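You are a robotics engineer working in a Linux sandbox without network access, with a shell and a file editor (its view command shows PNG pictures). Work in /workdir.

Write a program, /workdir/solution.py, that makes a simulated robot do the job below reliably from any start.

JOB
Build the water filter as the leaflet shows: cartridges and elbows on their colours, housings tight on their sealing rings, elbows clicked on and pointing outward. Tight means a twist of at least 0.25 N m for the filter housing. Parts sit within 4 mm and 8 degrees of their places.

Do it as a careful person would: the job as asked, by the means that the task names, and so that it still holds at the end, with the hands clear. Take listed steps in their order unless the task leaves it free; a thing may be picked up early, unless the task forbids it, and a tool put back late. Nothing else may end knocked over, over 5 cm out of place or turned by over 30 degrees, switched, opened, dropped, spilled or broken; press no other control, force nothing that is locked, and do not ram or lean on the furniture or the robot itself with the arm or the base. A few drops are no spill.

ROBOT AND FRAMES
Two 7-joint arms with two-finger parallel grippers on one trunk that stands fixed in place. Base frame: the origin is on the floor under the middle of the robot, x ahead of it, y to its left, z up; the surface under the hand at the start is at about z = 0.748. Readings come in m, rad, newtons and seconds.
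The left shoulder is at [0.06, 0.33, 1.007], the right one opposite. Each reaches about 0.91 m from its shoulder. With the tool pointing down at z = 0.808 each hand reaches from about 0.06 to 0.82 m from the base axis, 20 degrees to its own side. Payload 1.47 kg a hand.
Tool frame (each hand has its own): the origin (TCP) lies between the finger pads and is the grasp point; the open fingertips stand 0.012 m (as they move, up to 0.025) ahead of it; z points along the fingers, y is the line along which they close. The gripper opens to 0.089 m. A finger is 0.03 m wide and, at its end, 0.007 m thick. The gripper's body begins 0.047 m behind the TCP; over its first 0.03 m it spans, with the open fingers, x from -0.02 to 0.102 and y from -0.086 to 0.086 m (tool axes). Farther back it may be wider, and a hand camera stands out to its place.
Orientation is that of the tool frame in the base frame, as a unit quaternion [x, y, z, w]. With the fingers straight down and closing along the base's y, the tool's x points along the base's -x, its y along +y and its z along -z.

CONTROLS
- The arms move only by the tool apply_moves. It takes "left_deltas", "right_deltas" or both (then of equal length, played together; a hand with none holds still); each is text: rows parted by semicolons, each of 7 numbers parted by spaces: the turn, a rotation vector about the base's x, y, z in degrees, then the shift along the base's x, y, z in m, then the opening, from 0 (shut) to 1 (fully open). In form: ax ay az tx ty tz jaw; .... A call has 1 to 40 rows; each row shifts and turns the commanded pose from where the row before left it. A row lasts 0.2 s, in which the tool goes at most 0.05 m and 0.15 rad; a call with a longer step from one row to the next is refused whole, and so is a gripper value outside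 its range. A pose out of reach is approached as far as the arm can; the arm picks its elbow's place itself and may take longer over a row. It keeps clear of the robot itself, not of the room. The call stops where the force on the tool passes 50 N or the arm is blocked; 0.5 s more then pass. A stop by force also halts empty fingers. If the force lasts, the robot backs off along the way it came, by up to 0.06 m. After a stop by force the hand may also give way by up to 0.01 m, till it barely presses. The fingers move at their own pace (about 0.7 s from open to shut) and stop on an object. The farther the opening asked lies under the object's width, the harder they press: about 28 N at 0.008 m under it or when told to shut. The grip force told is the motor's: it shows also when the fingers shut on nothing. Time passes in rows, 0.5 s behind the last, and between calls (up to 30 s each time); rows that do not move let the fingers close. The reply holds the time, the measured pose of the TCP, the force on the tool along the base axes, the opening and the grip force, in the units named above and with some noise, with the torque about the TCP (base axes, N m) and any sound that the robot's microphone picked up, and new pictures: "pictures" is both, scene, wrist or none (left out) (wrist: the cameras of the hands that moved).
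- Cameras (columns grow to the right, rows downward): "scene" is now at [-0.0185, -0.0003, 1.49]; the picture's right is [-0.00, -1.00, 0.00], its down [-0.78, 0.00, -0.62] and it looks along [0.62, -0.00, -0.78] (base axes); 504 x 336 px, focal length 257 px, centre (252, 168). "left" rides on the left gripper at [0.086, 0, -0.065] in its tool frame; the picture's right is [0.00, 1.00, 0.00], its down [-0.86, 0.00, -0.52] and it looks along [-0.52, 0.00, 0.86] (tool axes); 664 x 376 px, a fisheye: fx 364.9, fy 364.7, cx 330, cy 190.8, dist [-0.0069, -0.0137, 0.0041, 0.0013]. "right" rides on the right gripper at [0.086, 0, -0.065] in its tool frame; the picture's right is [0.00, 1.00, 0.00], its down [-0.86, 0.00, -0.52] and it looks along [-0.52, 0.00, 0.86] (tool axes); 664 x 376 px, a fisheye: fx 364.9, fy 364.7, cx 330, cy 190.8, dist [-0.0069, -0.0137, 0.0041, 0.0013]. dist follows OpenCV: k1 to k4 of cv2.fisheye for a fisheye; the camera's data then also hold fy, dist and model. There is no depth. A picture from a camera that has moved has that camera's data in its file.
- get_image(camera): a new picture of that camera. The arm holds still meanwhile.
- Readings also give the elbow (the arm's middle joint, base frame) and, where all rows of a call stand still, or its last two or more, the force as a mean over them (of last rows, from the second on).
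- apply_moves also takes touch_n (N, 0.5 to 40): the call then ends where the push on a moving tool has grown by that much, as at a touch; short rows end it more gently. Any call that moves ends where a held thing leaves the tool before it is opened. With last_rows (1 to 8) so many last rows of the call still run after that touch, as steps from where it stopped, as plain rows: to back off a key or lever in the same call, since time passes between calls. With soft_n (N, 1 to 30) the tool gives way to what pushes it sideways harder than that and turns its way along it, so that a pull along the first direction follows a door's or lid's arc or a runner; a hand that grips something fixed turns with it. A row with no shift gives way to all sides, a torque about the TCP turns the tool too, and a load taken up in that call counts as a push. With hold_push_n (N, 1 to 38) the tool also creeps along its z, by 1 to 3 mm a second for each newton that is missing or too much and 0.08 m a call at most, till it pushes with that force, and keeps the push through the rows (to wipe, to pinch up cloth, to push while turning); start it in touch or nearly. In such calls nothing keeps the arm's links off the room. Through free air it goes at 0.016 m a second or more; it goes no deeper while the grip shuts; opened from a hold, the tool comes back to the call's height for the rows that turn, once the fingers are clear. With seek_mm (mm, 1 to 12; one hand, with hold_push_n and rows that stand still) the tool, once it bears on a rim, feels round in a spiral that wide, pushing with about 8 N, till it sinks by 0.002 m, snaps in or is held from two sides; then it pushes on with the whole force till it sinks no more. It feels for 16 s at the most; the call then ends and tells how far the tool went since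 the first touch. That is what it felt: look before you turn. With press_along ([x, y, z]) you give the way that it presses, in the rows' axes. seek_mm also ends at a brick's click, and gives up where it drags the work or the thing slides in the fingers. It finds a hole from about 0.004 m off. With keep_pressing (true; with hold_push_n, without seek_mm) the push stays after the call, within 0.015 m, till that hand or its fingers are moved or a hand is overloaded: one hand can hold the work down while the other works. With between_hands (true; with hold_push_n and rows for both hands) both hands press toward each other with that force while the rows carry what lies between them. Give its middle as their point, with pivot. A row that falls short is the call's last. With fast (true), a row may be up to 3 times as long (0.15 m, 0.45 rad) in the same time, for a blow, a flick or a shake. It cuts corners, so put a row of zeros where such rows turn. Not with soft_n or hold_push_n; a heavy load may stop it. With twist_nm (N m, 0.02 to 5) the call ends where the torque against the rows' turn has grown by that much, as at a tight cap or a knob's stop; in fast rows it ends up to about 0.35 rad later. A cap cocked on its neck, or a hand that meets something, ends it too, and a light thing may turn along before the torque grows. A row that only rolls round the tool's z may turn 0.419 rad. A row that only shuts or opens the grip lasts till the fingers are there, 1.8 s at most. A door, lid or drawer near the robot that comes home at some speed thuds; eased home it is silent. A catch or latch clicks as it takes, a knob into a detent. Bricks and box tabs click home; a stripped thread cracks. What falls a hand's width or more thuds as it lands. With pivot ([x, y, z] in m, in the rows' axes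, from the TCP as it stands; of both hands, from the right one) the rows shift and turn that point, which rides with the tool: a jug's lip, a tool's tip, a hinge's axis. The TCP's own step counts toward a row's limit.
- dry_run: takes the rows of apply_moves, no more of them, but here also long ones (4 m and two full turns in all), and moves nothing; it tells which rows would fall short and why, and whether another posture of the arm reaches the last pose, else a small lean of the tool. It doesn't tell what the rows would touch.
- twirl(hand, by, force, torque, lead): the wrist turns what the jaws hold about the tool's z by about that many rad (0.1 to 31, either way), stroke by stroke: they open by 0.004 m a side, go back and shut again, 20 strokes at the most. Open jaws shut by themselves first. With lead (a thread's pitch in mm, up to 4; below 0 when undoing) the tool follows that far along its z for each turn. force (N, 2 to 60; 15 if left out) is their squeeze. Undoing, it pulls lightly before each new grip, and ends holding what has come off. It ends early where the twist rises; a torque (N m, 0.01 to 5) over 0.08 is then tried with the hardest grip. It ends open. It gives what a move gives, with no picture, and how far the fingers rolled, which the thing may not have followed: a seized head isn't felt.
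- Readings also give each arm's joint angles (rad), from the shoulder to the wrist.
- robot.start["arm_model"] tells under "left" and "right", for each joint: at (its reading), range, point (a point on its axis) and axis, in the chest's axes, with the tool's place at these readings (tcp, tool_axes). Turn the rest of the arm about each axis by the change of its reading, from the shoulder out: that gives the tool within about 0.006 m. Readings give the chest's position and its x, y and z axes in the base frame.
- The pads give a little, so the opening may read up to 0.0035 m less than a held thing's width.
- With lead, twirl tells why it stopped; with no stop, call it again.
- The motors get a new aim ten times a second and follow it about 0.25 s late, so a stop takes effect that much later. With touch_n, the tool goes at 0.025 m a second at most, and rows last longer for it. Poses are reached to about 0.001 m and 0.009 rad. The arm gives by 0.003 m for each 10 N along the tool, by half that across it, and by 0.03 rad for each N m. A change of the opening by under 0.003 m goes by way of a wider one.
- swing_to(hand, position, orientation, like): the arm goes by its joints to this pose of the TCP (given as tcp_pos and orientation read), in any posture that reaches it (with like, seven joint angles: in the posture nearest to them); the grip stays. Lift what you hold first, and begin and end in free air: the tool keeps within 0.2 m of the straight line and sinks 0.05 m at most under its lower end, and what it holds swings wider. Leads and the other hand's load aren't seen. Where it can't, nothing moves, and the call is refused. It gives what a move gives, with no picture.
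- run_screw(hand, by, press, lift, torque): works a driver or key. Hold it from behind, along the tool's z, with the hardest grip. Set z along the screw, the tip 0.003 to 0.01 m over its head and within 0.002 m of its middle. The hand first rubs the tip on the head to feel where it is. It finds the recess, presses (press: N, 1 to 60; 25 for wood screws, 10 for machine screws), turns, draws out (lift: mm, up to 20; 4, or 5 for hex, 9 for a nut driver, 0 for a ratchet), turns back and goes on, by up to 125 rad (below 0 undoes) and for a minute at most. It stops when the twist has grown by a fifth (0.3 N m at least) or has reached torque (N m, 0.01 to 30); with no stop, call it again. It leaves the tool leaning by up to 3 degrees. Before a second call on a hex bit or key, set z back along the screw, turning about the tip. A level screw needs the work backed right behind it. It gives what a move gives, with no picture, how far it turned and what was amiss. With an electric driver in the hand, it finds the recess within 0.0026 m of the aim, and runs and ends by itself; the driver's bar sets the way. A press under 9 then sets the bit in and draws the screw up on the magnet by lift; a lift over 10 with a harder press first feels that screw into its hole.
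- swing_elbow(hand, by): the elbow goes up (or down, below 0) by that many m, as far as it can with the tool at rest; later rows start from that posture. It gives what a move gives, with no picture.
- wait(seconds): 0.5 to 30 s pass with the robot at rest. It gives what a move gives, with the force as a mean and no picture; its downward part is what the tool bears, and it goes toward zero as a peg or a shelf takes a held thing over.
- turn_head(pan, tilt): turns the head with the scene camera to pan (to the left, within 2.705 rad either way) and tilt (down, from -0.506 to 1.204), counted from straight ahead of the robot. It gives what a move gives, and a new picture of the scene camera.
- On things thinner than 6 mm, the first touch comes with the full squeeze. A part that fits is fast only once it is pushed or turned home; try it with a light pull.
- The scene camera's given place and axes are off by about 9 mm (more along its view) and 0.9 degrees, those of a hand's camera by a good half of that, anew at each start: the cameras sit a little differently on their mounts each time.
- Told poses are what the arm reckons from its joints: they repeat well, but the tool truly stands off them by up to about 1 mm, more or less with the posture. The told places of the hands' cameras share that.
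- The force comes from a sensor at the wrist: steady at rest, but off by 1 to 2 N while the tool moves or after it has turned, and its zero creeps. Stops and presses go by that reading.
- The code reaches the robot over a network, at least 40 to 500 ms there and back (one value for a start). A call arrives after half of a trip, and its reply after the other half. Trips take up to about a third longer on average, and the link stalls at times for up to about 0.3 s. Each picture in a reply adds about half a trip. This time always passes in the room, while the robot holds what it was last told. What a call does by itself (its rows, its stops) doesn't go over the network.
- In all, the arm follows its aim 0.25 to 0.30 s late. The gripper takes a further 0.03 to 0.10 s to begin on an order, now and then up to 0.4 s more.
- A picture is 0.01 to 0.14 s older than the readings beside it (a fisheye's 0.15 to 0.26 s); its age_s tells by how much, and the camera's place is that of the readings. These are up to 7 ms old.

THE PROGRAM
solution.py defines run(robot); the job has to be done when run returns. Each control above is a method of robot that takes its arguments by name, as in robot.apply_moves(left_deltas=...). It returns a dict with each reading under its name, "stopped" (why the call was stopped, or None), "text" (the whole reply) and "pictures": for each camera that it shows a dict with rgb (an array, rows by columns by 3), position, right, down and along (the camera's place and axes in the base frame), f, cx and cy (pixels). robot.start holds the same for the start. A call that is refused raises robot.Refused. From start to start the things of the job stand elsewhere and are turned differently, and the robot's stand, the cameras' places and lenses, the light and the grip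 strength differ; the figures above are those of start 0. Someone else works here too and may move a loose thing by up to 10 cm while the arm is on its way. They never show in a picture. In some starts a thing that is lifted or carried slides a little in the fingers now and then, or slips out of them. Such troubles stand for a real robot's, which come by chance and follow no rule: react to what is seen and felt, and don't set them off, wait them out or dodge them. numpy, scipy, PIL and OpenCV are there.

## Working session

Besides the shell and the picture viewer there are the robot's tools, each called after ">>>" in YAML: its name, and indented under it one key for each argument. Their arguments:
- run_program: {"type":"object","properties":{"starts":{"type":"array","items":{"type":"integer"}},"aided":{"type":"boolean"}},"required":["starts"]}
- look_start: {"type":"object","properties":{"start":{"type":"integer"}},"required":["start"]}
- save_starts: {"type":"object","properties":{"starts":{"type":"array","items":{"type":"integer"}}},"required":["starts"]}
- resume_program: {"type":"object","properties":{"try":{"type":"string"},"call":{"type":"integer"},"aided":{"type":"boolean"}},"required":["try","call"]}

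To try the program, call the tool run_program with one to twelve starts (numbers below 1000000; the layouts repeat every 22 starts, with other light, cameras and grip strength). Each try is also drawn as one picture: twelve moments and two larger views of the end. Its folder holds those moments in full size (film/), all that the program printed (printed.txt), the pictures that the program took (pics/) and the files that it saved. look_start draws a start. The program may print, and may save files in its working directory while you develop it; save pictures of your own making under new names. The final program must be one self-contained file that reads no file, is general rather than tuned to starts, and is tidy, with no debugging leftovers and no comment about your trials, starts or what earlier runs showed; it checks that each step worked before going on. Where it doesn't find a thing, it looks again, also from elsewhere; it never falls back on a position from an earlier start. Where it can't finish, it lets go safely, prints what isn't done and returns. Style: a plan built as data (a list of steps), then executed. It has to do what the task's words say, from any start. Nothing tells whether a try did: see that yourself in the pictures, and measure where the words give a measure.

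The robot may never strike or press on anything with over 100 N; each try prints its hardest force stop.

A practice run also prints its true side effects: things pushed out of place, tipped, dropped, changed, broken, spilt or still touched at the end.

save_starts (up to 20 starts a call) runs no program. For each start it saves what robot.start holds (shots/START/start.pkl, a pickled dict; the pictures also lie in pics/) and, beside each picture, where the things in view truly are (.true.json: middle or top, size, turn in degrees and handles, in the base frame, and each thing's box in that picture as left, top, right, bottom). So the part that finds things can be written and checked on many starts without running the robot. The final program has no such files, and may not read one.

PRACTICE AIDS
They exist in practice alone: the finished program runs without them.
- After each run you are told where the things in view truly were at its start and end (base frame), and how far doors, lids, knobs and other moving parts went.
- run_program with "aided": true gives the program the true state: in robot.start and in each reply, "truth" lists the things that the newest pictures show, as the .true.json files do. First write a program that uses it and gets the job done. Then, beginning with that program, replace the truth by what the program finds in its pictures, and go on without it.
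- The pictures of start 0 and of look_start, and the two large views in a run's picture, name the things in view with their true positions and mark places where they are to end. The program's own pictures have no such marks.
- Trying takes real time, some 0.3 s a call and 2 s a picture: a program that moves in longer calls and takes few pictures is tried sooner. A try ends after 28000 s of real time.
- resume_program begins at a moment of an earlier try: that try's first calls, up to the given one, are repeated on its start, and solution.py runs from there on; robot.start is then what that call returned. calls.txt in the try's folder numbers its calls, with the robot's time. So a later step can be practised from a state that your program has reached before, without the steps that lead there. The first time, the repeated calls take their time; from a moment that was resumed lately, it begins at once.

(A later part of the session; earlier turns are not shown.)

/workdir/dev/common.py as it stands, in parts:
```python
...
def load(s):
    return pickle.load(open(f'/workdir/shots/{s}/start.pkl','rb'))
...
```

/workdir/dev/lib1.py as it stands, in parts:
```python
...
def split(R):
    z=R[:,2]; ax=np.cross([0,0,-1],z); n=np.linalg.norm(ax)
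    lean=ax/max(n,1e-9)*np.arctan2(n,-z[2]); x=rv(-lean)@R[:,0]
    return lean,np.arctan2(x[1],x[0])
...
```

>>> run_program:
  starts: [58,59,60,61,62,63,64,65,66,67,68,69]
  aided: false

```text
start 58: the program ran to its end; ended at 1094 s after 404 calls; force stops 0; side effects: none; picture: runs/035_start58/film.png
truly, at the start (base frame, m): filter base middle [0.711, 0.046, 0.79], turned -91.0 degrees; sealing ring middle [0.568, 0.139, 0.77], turned -91.0 degrees; white filter cartridge middle [0.556, 0.279, 0.8], turned 56.0 degrees; sealing ring middle [0.566, 0.049, 0.77], turned -91.0 degrees; black filter cartridge middle [0.681, 0.345, 0.8], turned 179.0 degrees; sealing ring middle [0.565, -0.041, 0.77], turned -91.0 degrees; blue filter cartridge middle [0.791, 0.251, 0.8], turned -46.0 degrees; filter housing middle [0.543, -0.262, 0.809], turned -5.0 degrees; filter housing middle [0.574, -0.152, 0.809], turned 150.0 degrees; filter housing middle [0.648, -0.251, 0.809], turned -68.0 degrees; red elbow connector middle [0.669, -0.182, 0.776], turned -169.0 degrees; blue elbow connector middle [0.506, 0.333, 0.764], turned -36.0 degrees; green draining board middle [0.661, 0.047, 0.758], turned -91.0 degrees
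truly, at the end (base frame, m): filter base middle [0.712, 0.046, 0.79], turned -91.0 degrees; sealing ring middle [0.725, 0.133, 0.798], turned -162.0 degrees; white filter cartridge middle [0.725, 0.134, 0.836], turned -16.0 degrees; black filter cartridge middle [0.723, 0.046, 0.836], turned -153.0 degrees; blue filter cartridge middle [0.722, -0.042, 0.836], turned -75.0 degrees; filter housing middle [0.722, -0.042, 0.85], turned 28.0 degrees; filter housing middle [0.724, 0.046, 0.85], turned -149.0 degrees; filter housing middle [0.725, 0.134, 0.85], turned -24.0 degrees; red elbow connector middle [0.696, 0.198, 0.816], turned -92.0 degrees; blue elbow connector middle [0.691, -0.105, 0.816], turned -91.0 degrees
The water filter is built.

start 59: the program ran to its end; ended at 1141 s after 411 calls; force stops 0; side effects: none; picture: runs/035_start59/film.png
truly, at the start (base frame, m): filter base middle [0.669, 0.018, 0.79], turned -91.0 degrees; sealing ring middle [0.526, 0.11, 0.77], turned -91.0 degrees; white filter cartridge middle [0.424, 0.1, 0.788], turned -16.0 degrees; sealing ring middle [0.524, 0.02, 0.77], turned -91.0 degrees; black filter cartridge middle [0.647, 0.291, 0.8], turned -48.0 degrees; sealing ring middle [0.523, -0.07, 0.77], turned -91.0 degrees; blue filter cartridge middle [0.479, 0.277, 0.8], turned -23.0 degrees; filter housing middle [0.534, -0.369, 0.777], turned -178.0 degrees; filter housing middle [0.723, -0.299, 0.809], turned -4.0 degrees; filter housing middle [0.646, -0.213, 0.809], turned 179.0 degrees; red elbow connector middle [0.467, -0.192, 0.776], turned -60.0 degrees; blue elbow connector middle [0.575, 0.321, 0.776], turned -120.0 degrees; green draining board middle [0.619, 0.018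, 0.758], turned -91.0 degrees
truly, at the end (base frame, m): filter base middle [0.669, 0.018, 0.79], turned -91.0 degrees; sealing ring middle [0.683, 0.105, 0.798], turned 10.0 degrees; white filter cartridge middle [0.683, 0.106, 0.836], turned -16.0 degrees; sealing ring middle [0.681, 0.018, 0.798], turned -172.0 degrees; black filter cartridge middle [0.682, 0.017, 0.836], turned -119.0 degrees; blue filter cartridge middle [0.68, -0.07, 0.836], turned -124.0 degrees; filter housing middle [0.68, -0.07, 0.85], turned 38.0 degrees; filter housing middle [0.683, 0.106, 0.85], turned -175.0 degrees; filter housing middle [0.681, 0.018, 0.85], turned -98.0 degrees; red elbow connector middle [0.654, 0.17, 0.816], turned -91.0 degrees; blue elbow connector middle [0.648, -0.133, 0.816], turned -91.0 degrees
click on the red elbow at the red spigot: the red elbow was not seen home on its place
click on the blue elbow at the blue spigot: the blue elbow was not seen where it was expected
slip on the ring at the white neck: the ring was not seen home on its place
screw on the housing at the white neck: the housing was not made out between the fingers
The water filter is built.

start 60: the program ran to its end; ended at 1065 s after 342 calls; force stops 0; side effects: none; picture: runs/035_start60/film.png
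truly, at the start (base frame, m): filter base middle [0.66, 0.103, 0.79], turned -88.0 degrees; sealing ring middle [0.511, 0.186, 0.77], turned -88.0 degrees; white filter cartridge middle [0.468, 0.382, 0.8], turned 83.0 degrees; sealing ring middle [0.515, 0.096, 0.77], turned -88.0 degrees; black filter cartridge middle [0.743, 0.385, 0.8], turned 109.0 degrees; sealing ring middle [0.519, 0.006, 0.77], turned -88.0 degrees; blue filter cartridge middle [0.531, 0.274, 0.8], turned -154.0 degrees; filter housing middle [0.476, -0.163, 0.809], turned -61.0 degrees; filter housing middle [0.643, -0.214, 0.809], turned 90.0 degrees; filter housing middle [0.76, -0.179, 0.809], turned 81.0 degrees; red elbow connector middle [0.415, 0.092, 0.764], turned -86.0 degrees; blue elbow connector middle [0.522, -0.051, 0.776], turned -82.0 degrees; green draining board middle [0.61, 0.101, 0.758], turned -88.0 degrees
truly, at the end (base frame, m): filter base middle [0.659, 0.103, 0.79], turned -87.0 degrees; sealing ring middle [0.667, 0.191, 0.798], turned -166.0 degrees; white filter cartridge middle [0.668, 0.191, 0.836], turned 46.0 degrees; black filter cartridge middle [0.671, 0.104, 0.836], turned 171.0 degrees; blue filter cartridge middle [0.675, 0.015, 0.836], turned 138.0 degrees; filter housing middle [0.667, 0.191, 0.85], turned -8.0 degrees; filter housing middle [0.675, 0.015, 0.85], turned 158.0 degrees; filter housing middle [0.671, 0.103, 0.85], turned 103.0 degrees; red elbow connector middle [0.634, 0.253, 0.816], turned -88.0 degrees; blue elbow connector middle [0.648, -0.05, 0.816], turned -87.0 degrees
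The water filter is built.

start 61: the program ran to its end; ended at 1140 s after 410 calls; force stops 0; side effects: none; picture: runs/035_start61/film.png
truly, at the start (base frame, m): filter base middle [0.67, -0.06, 0.79], turned -90.0 degrees; sealing ring middle [0.525, 0.03, 0.77], turned -90.0 degrees; white filter cartridge middle [0.76, -0.133, 0.8], turned -103.0 degrees; sealing ring middle [0.525, -0.06, 0.77], turned -90.0 degrees; black filter cartridge middle [0.56, 0.181, 0.8], turned -143.0 degrees; sealing ring middle [0.525, -0.15, 0.77], turned -90.0 degrees; blue filter cartridge middle [0.662, 0.199, 0.8], turned -30.0 degrees; filter housing middle [0.418, -0.117, 0.797], turned 119.0 degrees; filter housing middle [0.639, -0.46, 0.777], turned 5.0 degrees; filter housing middle [0.82, -0.344, 0.777], turned -91.0 degrees; red elbow connector middle [0.701, -0.268, 0.776], turned -22.0 degrees; blue elbow connector middle [0.418, -0.015, 0.764], turned 177.0 degrees; green draining board middle [0.62, -0.06, 0.758], turned -90.0 degrees
truly, at the end (base frame, m): filter base middle [0.669, -0.06, 0.79], turned -90.0 degrees; sealing ring middle [0.681, 0.028, 0.798], turned -170.0 degrees; white filter cartridge middle [0.682, 0.028, 0.836], turned -74.0 degrees; sealing ring middle [0.681, -0.061, 0.798], turned -80.0 degrees; black filter cartridge middle [0.681, -0.06, 0.836], turned -154.0 degrees; blue filter cartridge middle [0.681, -0.148, 0.836], turned -80.0 degrees; filter housing middle [0.681, -0.06, 0.85], turned 94.0 degrees; filter housing middle [0.681, -0.148, 0.85], turned 68.0 degrees; filter housing middle [0.681, 0.028, 0.85], turned -113.0 degrees; red elbow connector middle [0.652, 0.091, 0.816], turned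 -91.0 degrees; blue elbow connector middle [0.65, -0.212, 0.816], turned -90.0 degrees
slip on the ring at the black neck: the ring was not seen home on its place
slip on the ring at the black neck: the ring is no longer between the fingers
The water filter is built.

start 62: the program ran to its end; ended at 1240 s after 371 calls; force stops 0; side effects: none; picture: runs/035_start62/film.png
truly, at the start (base frame, m): filter base middle [0.716, 0.173, 0.79], turned -91.0 degrees; sealing ring middle [0.572, 0.265, 0.77], turned -91.0 degrees; white filter cartridge middle [0.465, 0.224, 0.788], turned -39.0 degrees; sealing ring middle [0.571, 0.175, 0.77], turned -91.0 degrees; black filter cartridge middle [0.563, 0.495, 0.8], turned -149.0 degrees; sealing ring middle [0.57, 0.085, 0.77], turned -91.0 degrees; blue filter cartridge middle [0.652, 0.475, 0.8], turned -173.0 degrees; filter housing middle [0.568, -0.149, 0.809], turned 173.0 degrees; filter housing middle [0.523, -0.05, 0.809], turned -129.0 degrees; filter housing middle [0.696, -0.083, 0.809], turned 102.0 degrees; red elbow connector middle [0.692, -0.237, 0.764], turned -69.0 degrees; blue elbow connector middle [0.835, 0.436, 0.764], turned -61.0 degrees; green draining board middle [0.666, 0.174, 0.758], turned -91.0 degrees
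truly, at the end (base frame, m): filter base middle [0.715, 0.174, 0.79], turned -90.0 degrees; white filter cartridge middle [0.727, 0.261, 0.836], turned -87.0 degrees; sealing ring middle [0.727, 0.174, 0.798], turned -160.0 degrees; black filter cartridge middle [0.727, 0.174, 0.836], turned -100.0 degrees; sealing ring middle [0.726, 0.086, 0.798], turned -51.0 degrees; blue filter cartridge middle [0.727, 0.085, 0.836], turned -164.0 degrees; filter housing middle [0.726, 0.085, 0.85], turned -95.0 degrees; filter housing middle [0.728, 0.261, 0.85], turned -55.0 degrees; filter housing middle [0.727, 0.173, 0.85], turned 86.0 degrees; red elbow connector middle [0.698, 0.325, 0.816], turned -90.0 degrees; blue elbow connector middle [0.696, 0.022, 0.816], turned -90.0 degrees
click on the blue elbow at the blue spigot: the blue elbow was not seen where it was expected
The water filter is built.

start 63: the program ran to its end; ended at 1149 s after 398 calls; force stops 0; side effects: none; picture: runs/035_start63/film.png
truly, at the start (base frame, m): filter base middle [0.72, 0.14, 0.79], turned -90.0 degrees; sealing ring middle [0.575, 0.23, 0.77], turned -90.0 degrees; white filter cartridge middle [0.611, 0.421, 0.8], turned -176.0 degrees; sealing ring middle [0.575, 0.14, 0.77], turned -90.0 degrees; black filter cartridge middle [0.794, 0.349, 0.8], turned -132.0 degrees; sealing ring middle [0.575, 0.05, 0.77], turned -90.0 degrees; blue filter cartridge middle [0.596, 0.298, 0.8], turned 150.0 degrees; filter housing middle [0.471, -0.034, 0.797], turned -11.0 degrees; filter housing middle [0.8, -0.114, 0.809], turned -62.0 degrees; filter housing middle [0.613, -0.271, 0.778], turned -3.0 degrees; red elbow connector middle [0.761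, -0.217, 0.764], turned -102.0 degrees; blue elbow connector middle [0.526, 0.389, 0.776], turned 155.0 degrees; green draining board middle [0.67, 0.14, 0.758], turned -90.0 degrees
truly, at the end (base frame, m): filter base middle [0.72, 0.14, 0.79], turned -90.0 degrees; sealing ring middle [0.731, 0.229, 0.798], turned -159.0 degrees; white filter cartridge middle [0.732, 0.229, 0.836], turned 123.0 degrees; sealing ring middle [0.732, 0.14, 0.798], turned -160.0 degrees; black filter cartridge middle [0.732, 0.14, 0.836], turned -143.0 degrees; blue filter cartridge middle [0.732, 0.052, 0.836], turned -180.0 degrees; filter housing middle [0.732, 0.228, 0.85], turned 73.0 degrees; filter housing middle [0.732, 0.14, 0.85], turned 63.0 degrees; filter housing middle [0.731, 0.052, 0.85], turned -120.0 degrees; red elbow connector middle [0.702, 0.292, 0.816], turned -90.0 degrees; blue elbow connector middle [0.701, -0.011, 0.816], turned -91.0 degrees
click on the red elbow at the red spigot: the red elbow was not seen where it was expected
The water filter is built.

start 64: the program ran to its end; ended at 1258 s after 389 calls; force stops 0; side effects: none; picture: runs/035_start64/film.png
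truly, at the start (base frame, m): filter base middle [0.67, -0.01, 0.79], turned -90.0 degrees; sealing ring middle [0.525, 0.08, 0.77], turned -90.0 degrees; white filter cartridge middle [0.665, 0.36, 0.788], turned -95.0 degrees; sealing ring middle [0.525, -0.01, 0.77], turned -90.0 degrees; black filter cartridge middle [0.494, 0.273, 0.8], turned -26.0 degrees; sealing ring middle [0.525, -0.1, 0.77], turned -90.0 degrees; blue filter cartridge middle [0.826, 0.283, 0.765], turned 90.0 degrees; filter housing middle [0.785, -0.388, 0.777], turned 30.0 degrees; filter housing middle [0.752, -0.238, 0.809], turned -72.0 degrees; filter housing middle [0.419, -0.153, 0.797], turned 57.0 degrees; red elbow connector middle [0.758, -0.138, 0.776], turned -160.0 degrees; blue elbow connector middle [0.726, 0.336, 0.764], turned -149.0 degrees; green draining board middle [0.62, -0.01, 0.758], turned -90.0 degrees
truly, at the end (base frame, m): filter base middle [0.669, -0.01, 0.79], turned -90.0 degrees; sealing ring middle [0.681, 0.078, 0.798], turned -169.0 degrees; white filter cartridge middle [0.681, 0.078, 0.836], turned -115.0 degrees; black filter cartridge middle [0.682, -0.009, 0.836], turned -16.0 degrees; blue filter cartridge middle [0.681, -0.098, 0.836], turned -25.0 degrees; filter housing middle [0.681, -0.098, 0.85], turned 166.0 degrees; filter housing middle [0.681, -0.01, 0.85], turned -38.0 degrees; filter housing middle [0.681, 0.078, 0.85], turned 61.0 degrees; red elbow connector middle [0.651, 0.142, 0.816], turned -90.0 degrees; blue elbow connector middle [0.651, -0.161, 0.816], turned -90.0 degrees
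The water filter is built.

start 65: the program ran to its end; ended at 1130 s after 408 calls; force stops 0; side effects: none; picture: runs/035_start65/film.png
truly, at the start (base frame, m): filter base middle [0.681, 0.085, 0.79], turned 85.0 degrees; sealing ring middle [0.542, 0.157, 0.77], turned -90.0 degrees; white filter cartridge middle [0.757, 0.299, 0.8], turned -58.0 degrees; sealing ring middle [0.542, 0.067, 0.77], turned -90.0 degrees; black filter cartridge middle [0.412, 0.275, 0.766], turned -85.0 degrees; sealing ring middle [0.542, -0.023, 0.77], turned -90.0 degrees; blue filter cartridge middle [0.765, 0.363, 0.8], turned 27.0 degrees; filter housing middle [0.489, -0.212, 0.809], turned 33.0 degrees; filter housing middle [0.618, -0.245, 0.809], turned 129.0 degrees; filter housing middle [0.62, -0.141, 0.809], turned 25.0 degrees; red elbow connector middle [0.42, 0.115, 0.764], turned 43.0 degrees; blue elbow connector middle [0.512, 0.218, 0.776], turned -174.0 degrees; green draining board middle [0.637, 0.067, 0.758], turned -90.0 degrees
truly, at the end (base frame, m): filter base middle [0.678, 0.086, 0.79], turned 86.0 degrees; sealing ring middle [0.672, 0.173, 0.798], turned -2.0 degrees; white filter cartridge middle [0.66, -0.002, 0.836], turned -122.0 degrees; sealing ring middle [0.666, 0.087, 0.798], turned -164.0 degrees; black filter cartridge middle [0.666, 0.087, 0.836], turned -39.0 degrees; blue filter cartridge middle [0.671, 0.174, 0.836], turned 13.0 degrees; filter housing middle [0.672, 0.174, 0.85], turned 153.0 degrees; filter housing middle [0.66, -0.001, 0.85], turned 179.0 degrees; filter housing middle [0.666, 0.086, 0.85], turned 25.0 degrees; red elbow connector middle [0.685, -0.067, 0.816], turned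 86.0 degrees; blue elbow connector middle [0.706, 0.236, 0.815], turned 85.0 degrees
slip on the ring at the blue neck: the ring was not seen home on its place
screw on the housing at the black neck: the housing was not seen where it was expected
The water filter is built.

start 66: the program ran to its end; ended at 1151 s after 368 calls; force stops 0; side effects: none; picture: runs/035_start66/film.png
truly, at the start (base frame, m): filter base middle [0.67, 0.04, 0.79], turned -90.0 degrees; sealing ring middle [0.525, 0.13, 0.77], turned -90.0 degrees; white filter cartridge middle [0.761, 0.141, 0.8], turned -176.0 degrees; sealing ring middle [0.525, 0.04, 0.77], turned -90.0 degrees; black filter cartridge middle [0.72, 0.405, 0.788], turned 33.0 degrees; sealing ring middle [0.525, -0.05, 0.77], turned -90.0 degrees; blue filter cartridge middle [0.478, 0.206, 0.8], turned 113.0 degrees; filter housing middle [0.405, -0.138, 0.777], turned 96.0 degrees; filter housing middle [0.757, -0.178, 0.809], turned 81.0 degrees; filter housing middle [0.556, -0.289, 0.809], turned -146.0 degrees; red elbow connector middle [0.45, -0.033, 0.764], turned -12.0 degrees; blue elbow connector middle [0.439, 0.12, 0.764], turned 0.0 degrees; green draining board middle [0.62, 0.04, 0.758], turned -90.0 degrees
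truly, at the end (base frame, m): filter base middle [0.669, 0.04, 0.79], turned -90.0 degrees; sealing ring middle [0.681, 0.128, 0.798], turned -160.0 degrees; white filter cartridge middle [0.681, 0.129, 0.836], turned 144.0 degrees; black filter cartridge middle [0.682, 0.04, 0.836], turned 23.0 degrees; blue filter cartridge middle [0.682, -0.047, 0.836], turned 62.0 degrees; filter housing middle [0.681, 0.128, 0.85], turned -163.0 degrees; filter housing middle [0.681, 0.04, 0.85], turned 145.0 degrees; filter housing middle [0.681, -0.048, 0.85], turned -82.0 degrees; red elbow connector middle [0.651, 0.192, 0.816], turned -89.0 degrees; blue elbow connector middle [0.651, -0.111, 0.816], turned -90.0 degrees
click on the red elbow at the red spigot: the red elbow was not seen home on its place
click on the red elbow at the red spigot: the red elbow was not seen where it was expected
The water filter is built.

start 67: the program ran to its end; ended at 1104 s after 387 calls; force stops 0; side effects: none; picture: runs/035_start67/film.png
truly, at the start (base frame, m): filter base middle [0.68, 0.109, 0.79], turned -90.0 degrees; sealing ring middle [0.534, 0.198, 0.77], turned -90.0 degrees; white filter cartridge middle [0.853, 0.376, 0.766], turned 88.0 degrees; sealing ring middle [0.535, 0.108, 0.77], turned -90.0 degrees; black filter cartridge middle [0.441, 0.235, 0.788], turned 163.0 degrees; sealing ring middle [0.535, 0.018, 0.77], turned -90.0 degrees; blue filter cartridge middle [0.441, 0.321, 0.788], turned -161.0 degrees; filter housing middle [0.406, -0.141, 0.778], turned 93.0 degrees; filter housing middle [0.837, -0.198, 0.777], turned -94.0 degrees; filter housing middle [0.671, -0.302, 0.778], turned 180.0 degrees; red elbow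 connector middle [0.452, -0.073, 0.759], turned 89.0 degrees; blue elbow connector middle [0.762, 0.227, 0.776], turned -23.0 degrees; green draining board middle [0.63, 0.109, 0.758], turned -90.0 degrees
truly, at the end (base frame, m): filter base middle [0.679, 0.109, 0.79], turned -90.0 degrees; sealing ring middle [0.691, 0.198, 0.798], turned -159.0 degrees; white filter cartridge middle [0.691, 0.198, 0.836], turned 22.0 degrees; black filter cartridge middle [0.692, 0.11, 0.836], turned 163.0 degrees; blue filter cartridge middle [0.692, 0.021, 0.836], turned 119.0 degrees; filter housing middle [0.691, 0.197, 0.85], turned -125.0 degrees; filter housing middle [0.691, 0.109, 0.85], turned -60.0 degrees; filter housing middle [0.692, 0.021, 0.85], turned 37.0 degrees; red elbow connector middle [0.661, 0.261, 0.816], turned -89.0 degrees; blue elbow connector middle [0.662, -0.042, 0.816], turned -89.0 degrees
click on the red elbow at the red spigot: the red elbow stood otherwise than thought
The water filter is built.

start 68: the program ran to its end; ended at 1091 s after 367 calls; force stops 0; side effects: none; picture: runs/035_start68/film.png
truly, at the start (base frame, m): filter base middle [0.67, 0.025, 0.79], turned -89.0 degrees; sealing ring middle [0.523, 0.113, 0.77], turned -89.0 degrees; white filter cartridge middle [0.504, 0.291, 0.8], turned -75.0 degrees; sealing ring middle [0.525, 0.023, 0.77], turned -89.0 degrees; black filter cartridge middle [0.723, 0.251, 0.8], turned 80.0 degrees; sealing ring middle [0.526, -0.067, 0.77], turned -89.0 degrees; blue filter cartridge middle [0.472, 0.41, 0.766], turned 3.0 degrees; filter housing middle [0.619, -0.382, 0.778], turned 0.0 degrees; filter housing middle [0.73, -0.213,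 0.809], turned -138.0 degrees; filter housing middle [0.397, -0.22, 0.777], turned -89.0 degrees; red elbow connector middle [0.744, -0.291, 0.776], turned -132.0 degrees; blue elbow connector middle [0.555, 0.257, 0.776], turned -64.0 degrees; green draining board middle [0.62, 0.025, 0.758], turned -89.0 degrees
truly, at the end (base frame, m): filter base middle [0.67, 0.025, 0.79], turned -89.0 degrees; sealing ring middle [0.68, 0.114, 0.798], turned -168.0 degrees; white filter cartridge middle [0.681, 0.114, 0.836], turned -144.0 degrees; black filter cartridge middle [0.682, 0.026, 0.836], turned -29.0 degrees; blue filter cartridge middle [0.683, -0.062, 0.836], turned 153.0 degrees; filter housing middle [0.683, -0.063, 0.85], turned -177.0 degrees; filter housing middle [0.682, 0.025, 0.85], turned -83.0 degrees; filter housing middle [0.68, 0.113, 0.85], turned 30.0 degrees; red elbow connector middle [0.649, 0.176, 0.816], turned -89.0 degrees; blue elbow connector middle [0.654, -0.127, 0.816], turned -89.0 degrees
The water filter is built.

start 69: the program ran to its end; ended at 1113 s after 432 calls; force stops 0; side effects: none; picture: runs/035_start69/film.png
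truly, at the start (base frame, m): filter base middle [0.715, -0.051, 0.79], turned -87.0 degrees; sealing ring middle [0.566, 0.031, 0.77], turned -87.0 degrees; white filter cartridge middle [0.452, -0.076, 0.766], turned -83.0 degrees; sealing ring middle [0.57, -0.059, 0.77], turned -87.0 degrees; black filter cartridge middle [0.772, 0.356, 0.788], turned 49.0 degrees; sealing ring middle [0.575, -0.149, 0.77], turned -87.0 degrees; blue filter cartridge middle [0.632, 0.218, 0.8], turned -102.0 degrees; filter housing middle [0.738, -0.416, 0.797], turned -77.0 degrees; filter housing middle [0.619, -0.335, 0.809], turned 30.0 degrees; filter housing middle [0.46, -0.283, 0.778], turned -80.0 degrees; red elbow connector middle [0.743, -0.284, 0.776], turned 37.0 degrees; blue elbow connector middle [0.483, 0.09, 0.757], turned -85.0 degrees; green draining board middle [0.665, -0.054, 0.758], turned -87.0 degrees
truly, at the end (base frame, m): filter base middle [0.715, -0.051, 0.79], turned -87.0 degrees; sealing ring middle [0.723, 0.038, 0.798], turned -113.0 degrees; white filter cartridge middle [0.722, 0.037, 0.836], turned 146.0 degrees; sealing ring middle [0.727, -0.05, 0.798], turned -61.0 degrees; black filter cartridge middle [0.727, -0.05, 0.836], turned 44.0 degrees; blue filter cartridge middle [0.733, -0.138, 0.836], turned -109.0 degrees; filter housing middle [0.732, -0.138, 0.85], turned -9.0 degrees; filter housing middle [0.727, -0.05, 0.85], turned 68.0 degrees; filter housing middle [0.722, 0.038, 0.85], turned -22.0 degrees; red elbow connector middle [0.689, 0.099, 0.816], turned -87.0 degrees; blue elbow connector middle [0.706, -0.203, 0.816], turned -87.0 degrees
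The water filter is built.
```

```bash
cd /workdir; cmp solution.py dev/final_v1.py && echo same; ls runs/035_start61 runs/035_start61/film; ls runs/035_start61/pics | tail -6; grep -n "twist_nm" runs/035_start61/calls.txt | tail -4 | cut -c1-500; head -c 600 runs/035_start61/calls.txt
```

```text
same
runs/035_start61:
calls.txt
film
film.png
pics
printed.txt
solution.py

runs/035_start61/film:
00_0s.png
01_45s.png
02_115s.png
03_152s.png
04_206s.png
05_288s.png
06_356s.png
07_487s.png
08_606s.png
09_772s.png
10_1071s.png
11_1140s.png
451_right.json
451_right.png
454_left.json
454_left.png
458_right.json
458_right.png
1 1.9 s apply_moves
2 3.7 s apply_moves
3 10.5 s apply_moves
4 17.4 s apply_moves
5 17.5 s get_image
6 20.8 s apply_moves
7 20.9 s get_image
8 24.2 s apply_moves
9 24.3 s get_image
10 27.6 s apply_moves
11 27.7 s get_image
12 44.6 s apply_moves
13 44.7 s get_image
14 51.3 s apply_moves
15 54.3 s apply_moves
16 54.4 s get_image
17 57.7 s apply_moves
18 57.8 s get_image
19 61.1 s apply_moves
20 61.2 s get_image
21 64.5 s apply_moves
22 64.6 s get_image
23 70.7 s apply_moves
24 70.8 s get_image
25 102.0 s apply_moves
26 102.0 s get_image
27 105.7 s apply_moves
28 107.0 s apply_moves
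29 114.6 s ap
```

View /workdir/runs/035_start61/film.png

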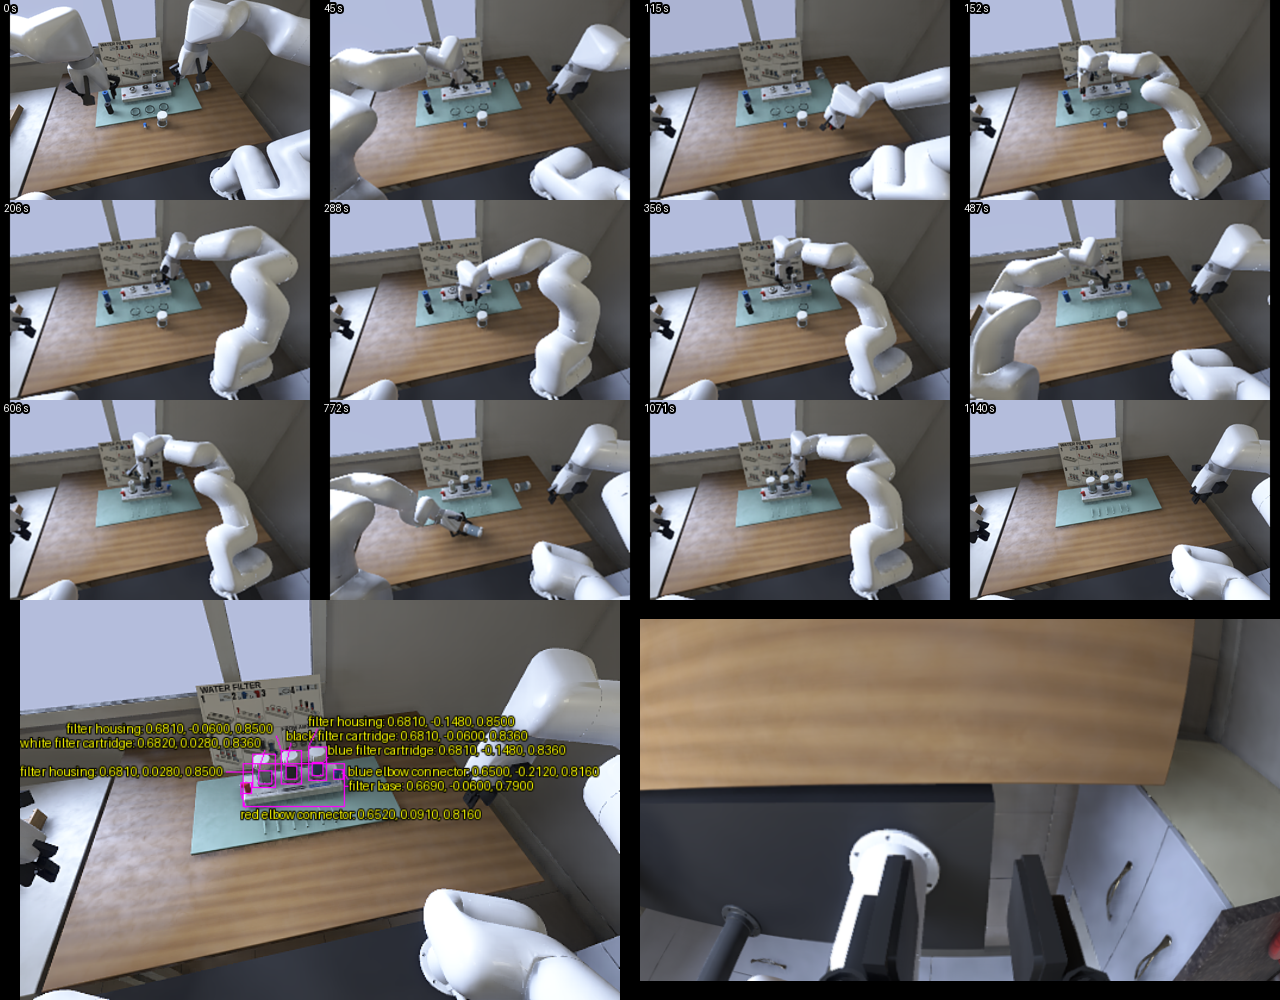

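```bash
cd /workdir/dev; cat > ends.py <<'E'
import glob,sys,cv2,numpy as np
def pics(d):
    calls=[l.split() for l in open(d+'/calls.txt')]
    g=[int(c[0]) for c in calls if c[3]=='get_image']
    fs=[f for f in sorted(glob.glob(d+'/pics/*.png'),key=lambda f:int(f.split('/')[-1].split('_')[0])) if 'scene' not in f][-len(g):]
    return g,fs
if __name__=='__main__':
    rows=[]
    for d in sorted(glob.glob(f'/workdir/runs/{sys.argv[1]}_*')):
        g,fs=pics(d)
        sel=[i for i in range(1,len(g)) if g[i]-g[i-1]>22]
        print(d[-7:],[(g[i],g[i]-g[i-1]) for i in sel])
        row=[]
        for i in sel[-3:]+[-2,-1]:
            im=cv2.resize((255*(cv2.imread(fs[i])[:,130:530]/255)**.75).astype(np.uint8),None,fx=.85,fy=.85,interpolation=cv2.INTER_AREA); cv2.putText(im,f'{d[-2:]} #{g[i]}',(3,14),0,.5,(0,255,255),1); row.append(im)
        rows.append(np.hstack(row))
    for k in range(0,len(rows),4): cv2.imwrite(f'end{k//4}.png',np.vstack(rows[k:k+4]))
E
python ends.py 035
```

```text
start58 [(254, 56), (312, 40), (397, 67)]
start59 [(272, 49), (348, 43), (404, 38)]
start60 [(219, 39), (276, 39), (336, 41)]
start61 [(273, 49), (344, 41), (403, 40)]
start62 [(251, 39), (305, 38), (365, 42)]
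start63 [(264, 48), (320, 40), (392, 54)]
start64 [(254, 49), (311, 39), (381, 40)]
start65 [(280, 38), (336, 40), (401, 49)]
start66 [(237, 39), (303, 39), (360, 39)]
start67 [(250, 38), (316, 38), (381, 43)]
start68 [(234, 40), (303, 40), (360, 40)]
start69 [(269, 55), (363, 67), (423, 43)]
```

View /workdir/dev/end0.png

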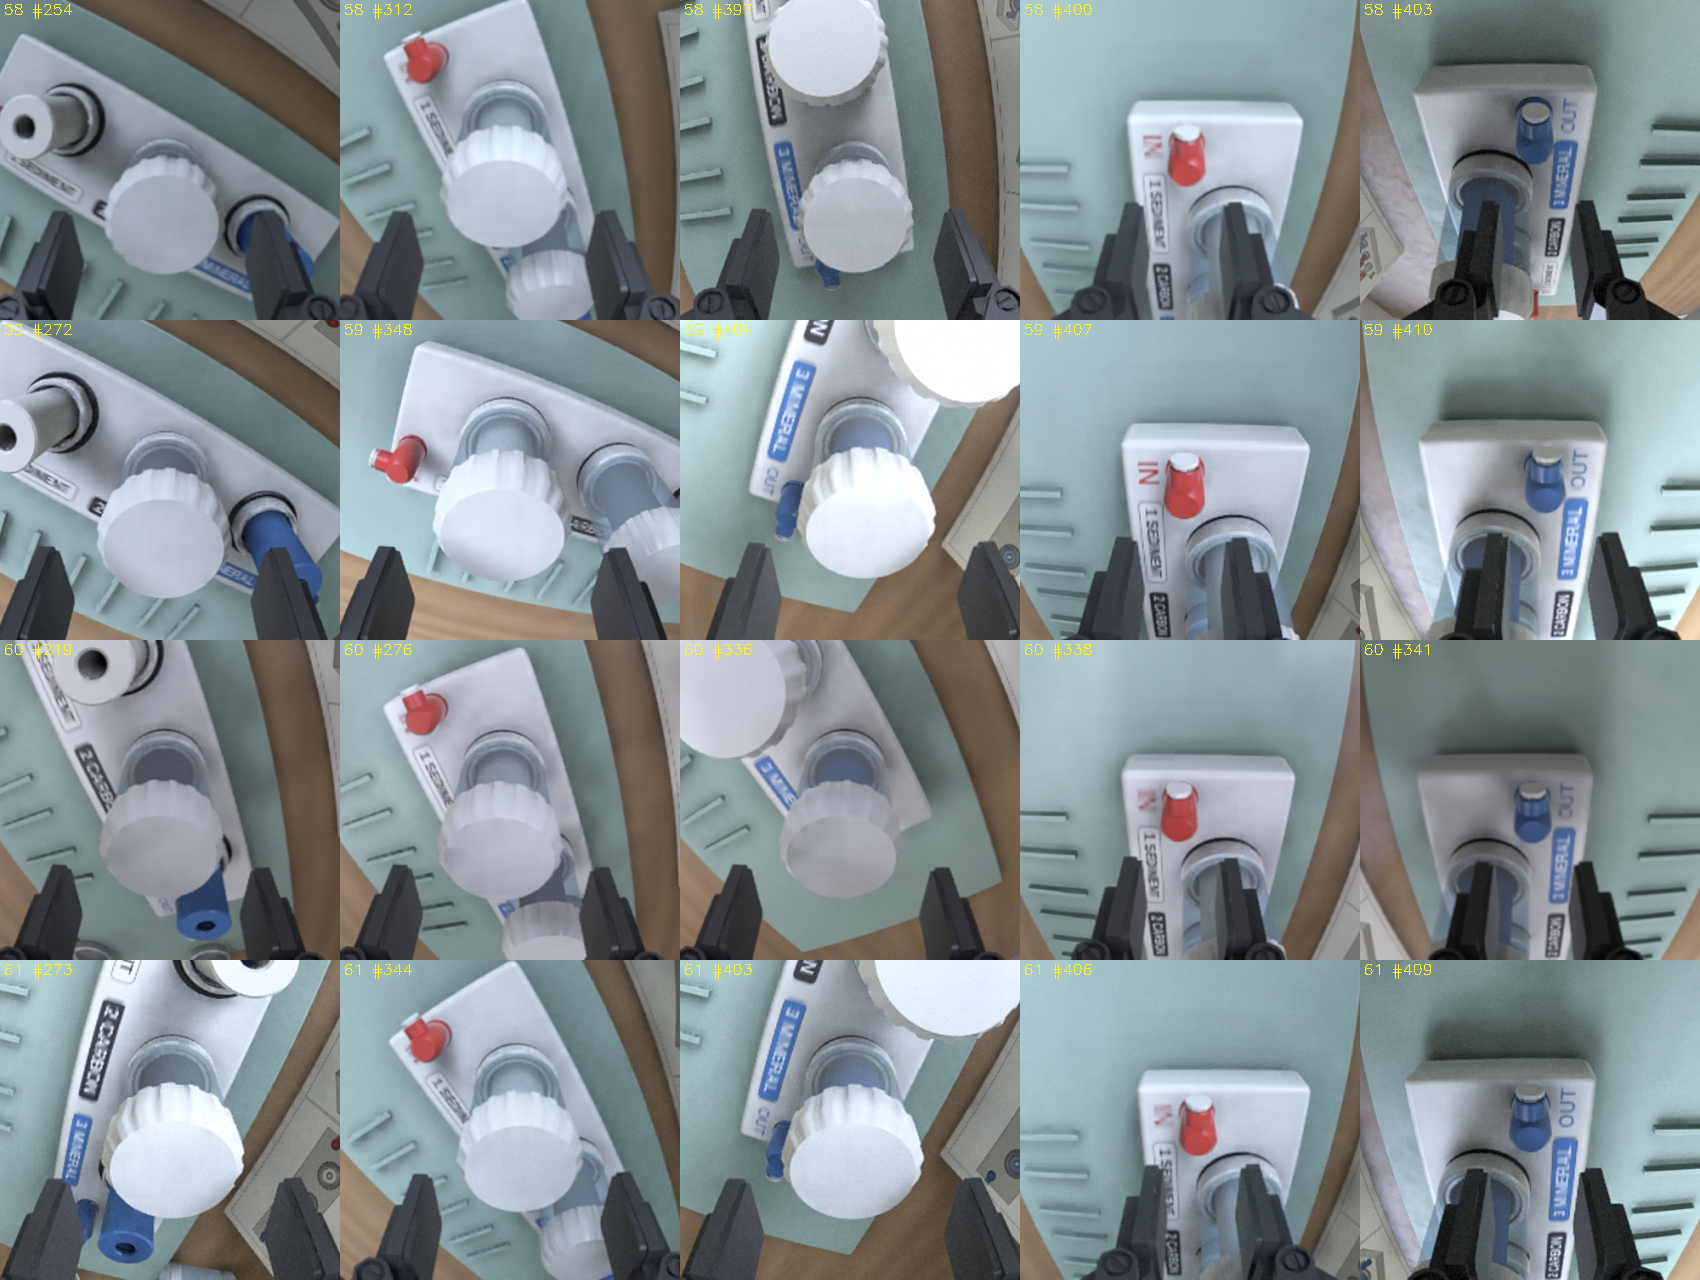

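View /workdir/dev/end1.png

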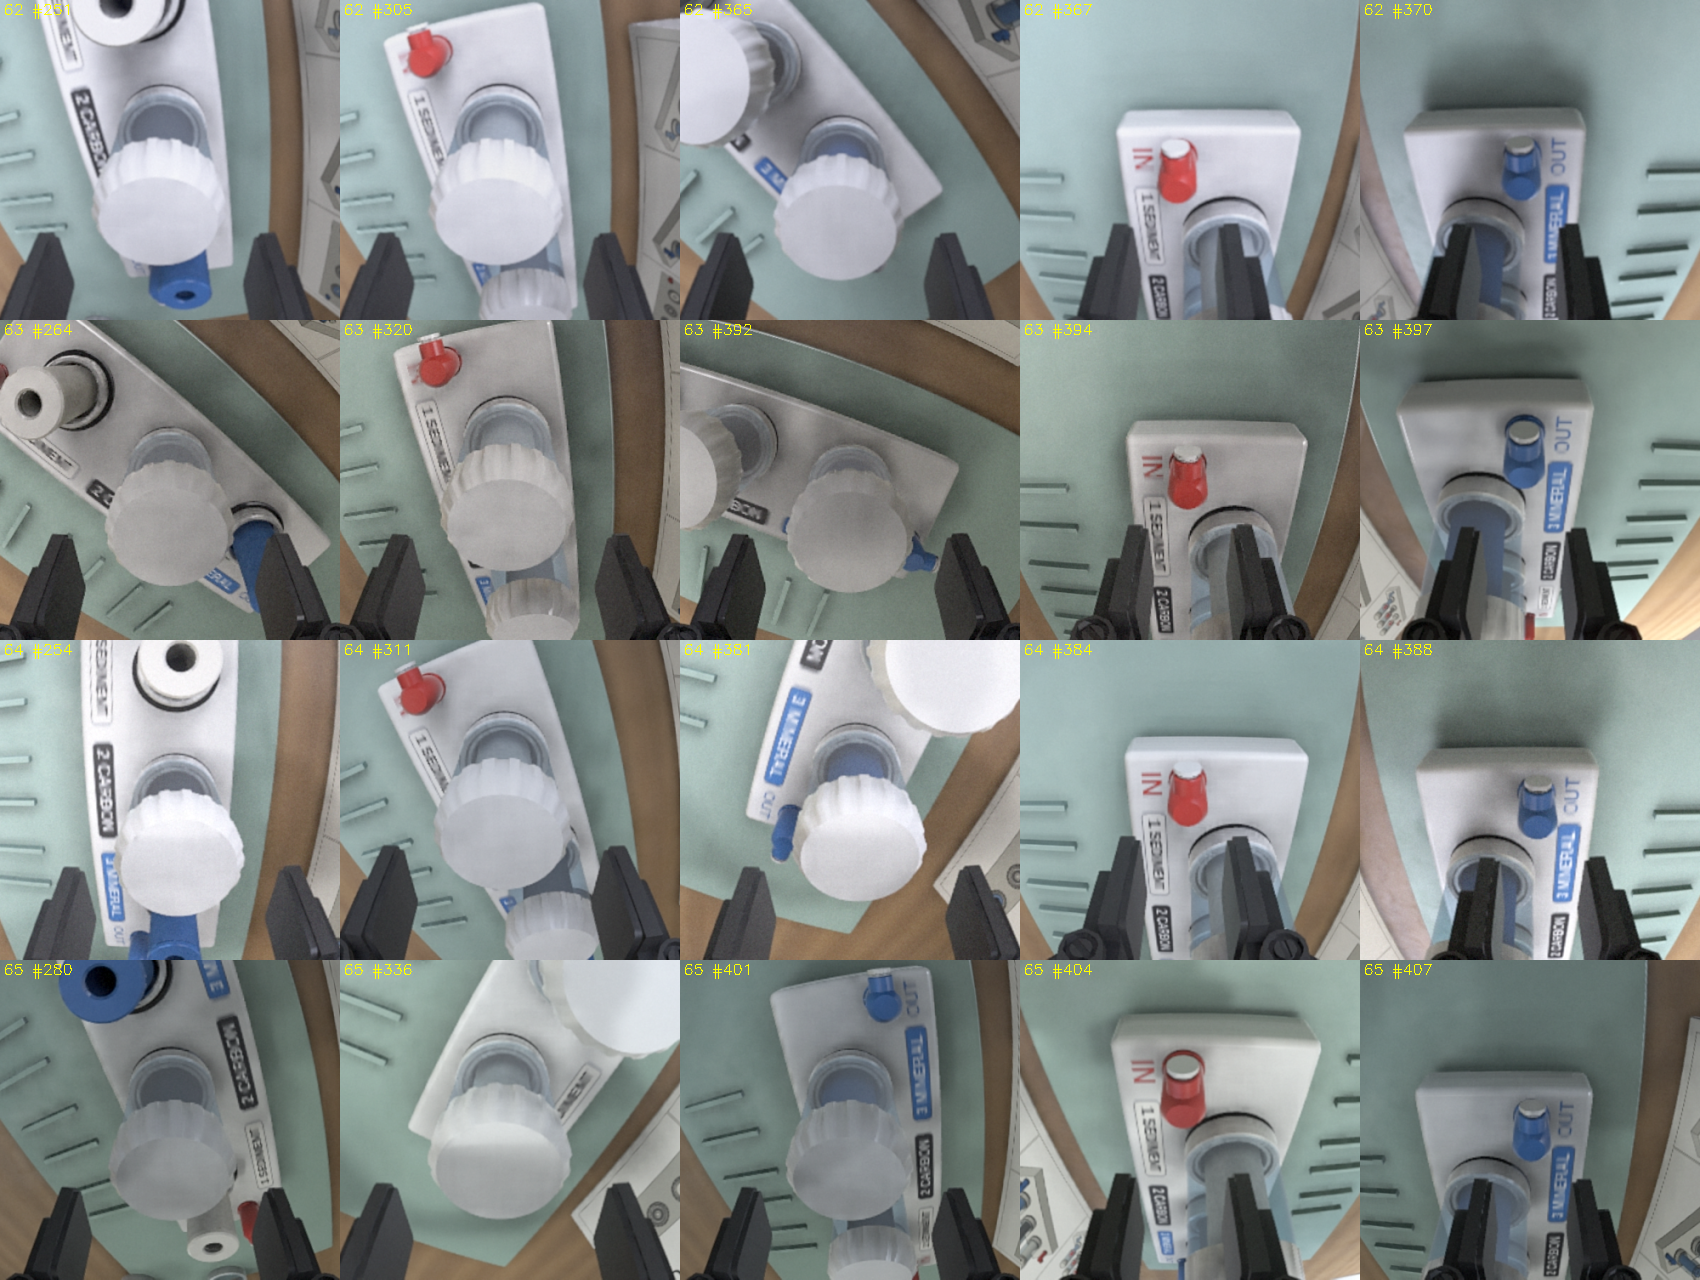

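View /workdir/dev/end2.png

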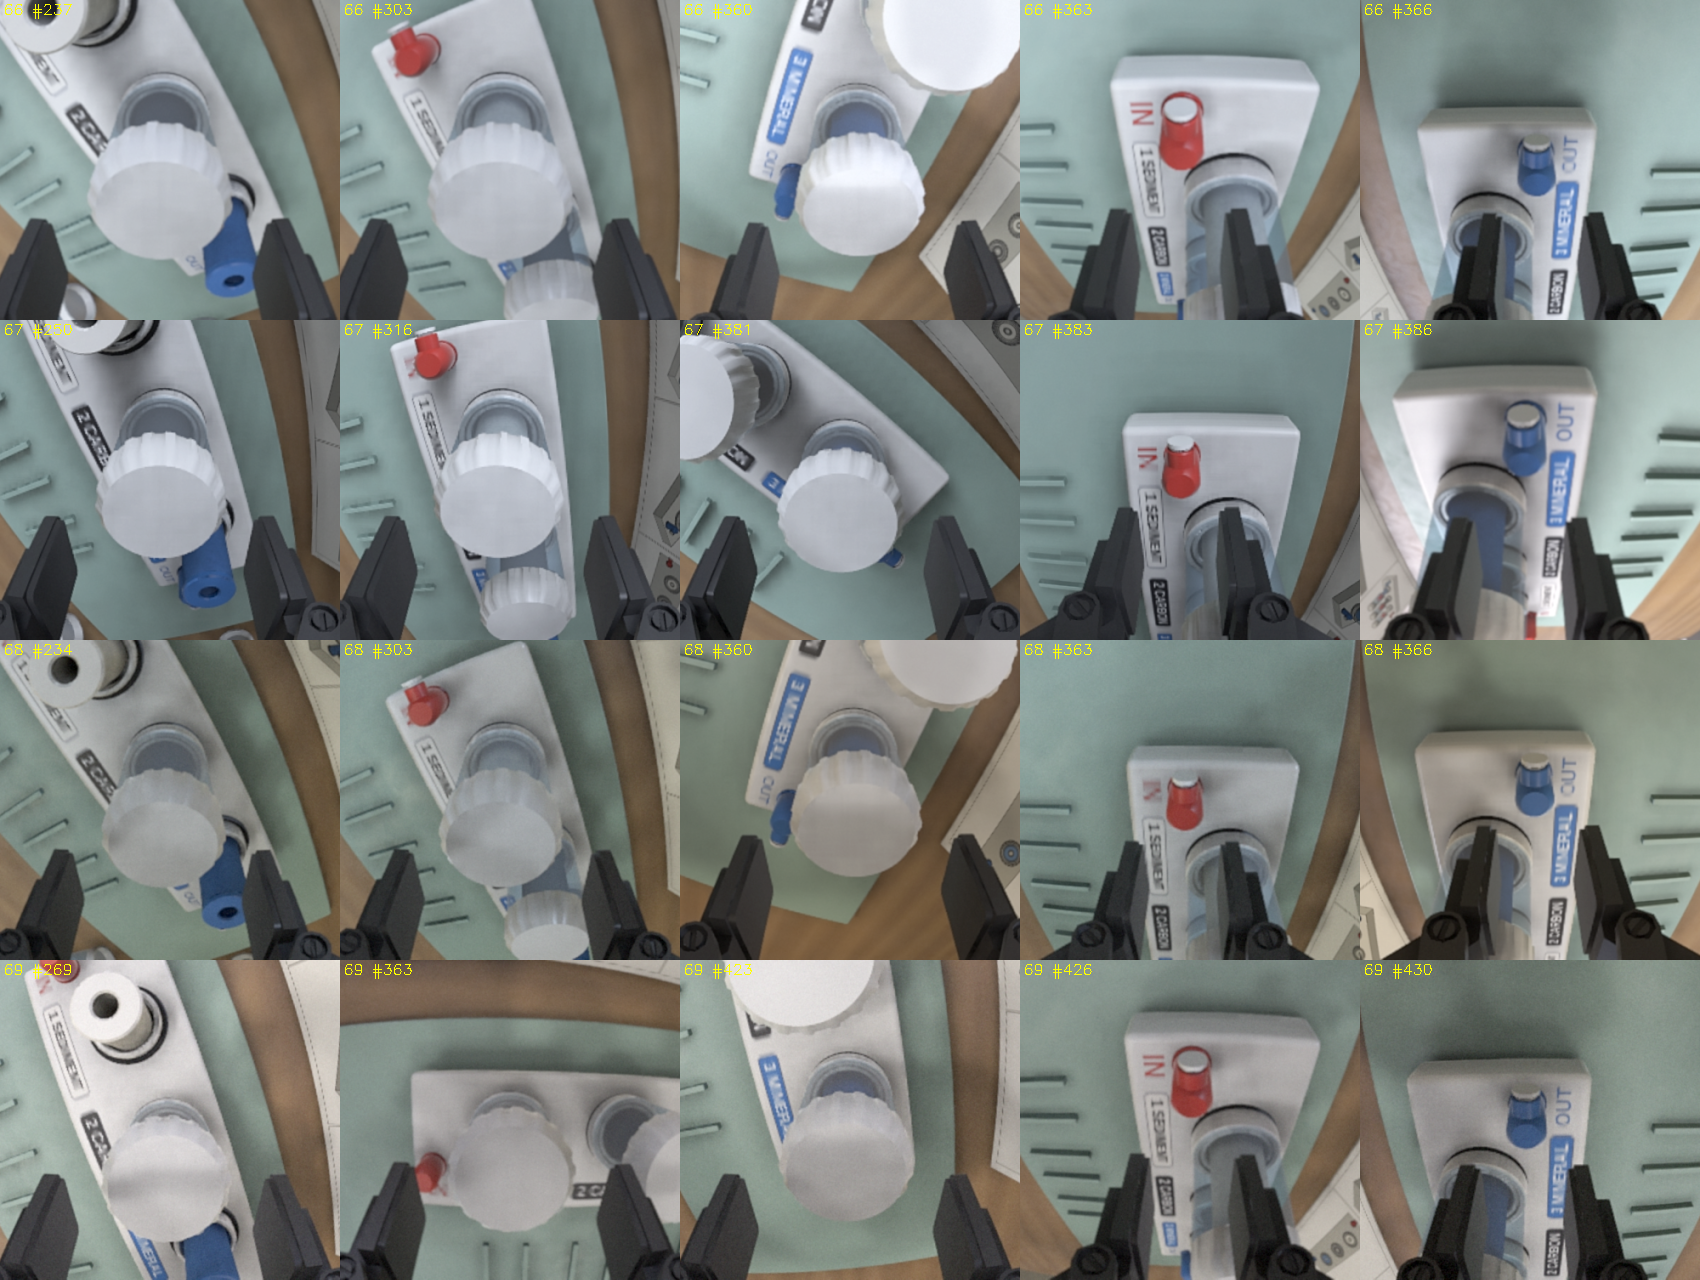

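```bash
cd /workdir/dev; cat > ends2.py <<'E'
from ends import *
import json
P={58:(.723,.046),59:(.681,.018),60:(.671,.103),61:(.681,-.06),62:(.727,.174),63:(.732,.14),64:(.681,-.01),65:(.666,.087),66:(.681,.04),67:(.691,.109),68:(.682,.025),69:(.727,-.05)}
ims=[]
for s,p in P.items():
    d=f'/workdir/runs/035_start{s}'; g,fs=pics(d)
    first=[i for i in range(1,len(g)) if g[i]-g[i-1]>22][0]
    # the last close picture of the middle neck before the first housing is fetched
    seen=[]
    for i in range(first-1,0,-1):
        j=json.load(open(fs[i][:-4]+'.json')); v=np.array([j['right'],j['down'],j['along']])@(np.r_[p,.8]-j['position'])
        r=np.hypot(*v[:2]); px=v[:2]/r*np.arctan2(r,v[2])*j['f']+(j['cx'],j['cy'])
        ok=np.linalg.norm(v)<.25 and 70<px[0]<594 and 60<px[1]<300
        seen.append(ok)
        if ok and not all(seen) and abs(px[0]-330)<25: break
    im=cv2.getRectSubPix(cv2.imread(fs[i]),(220,180),tuple(px)); im=cv2.resize((255*(im/255)**.7).astype(np.uint8),None,fx=1.3,fy=1.3); cv2.putText(im,f'{s} #{g[i]}',(3,14),0,.5,(0,255,255),1); ims.append(im)
cv2.imwrite('a.png',np.vstack([np.hstack(ims[:6]),np.hstack(ims[6:])]))
E
python ends2.py
```

```text
(no output)
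```

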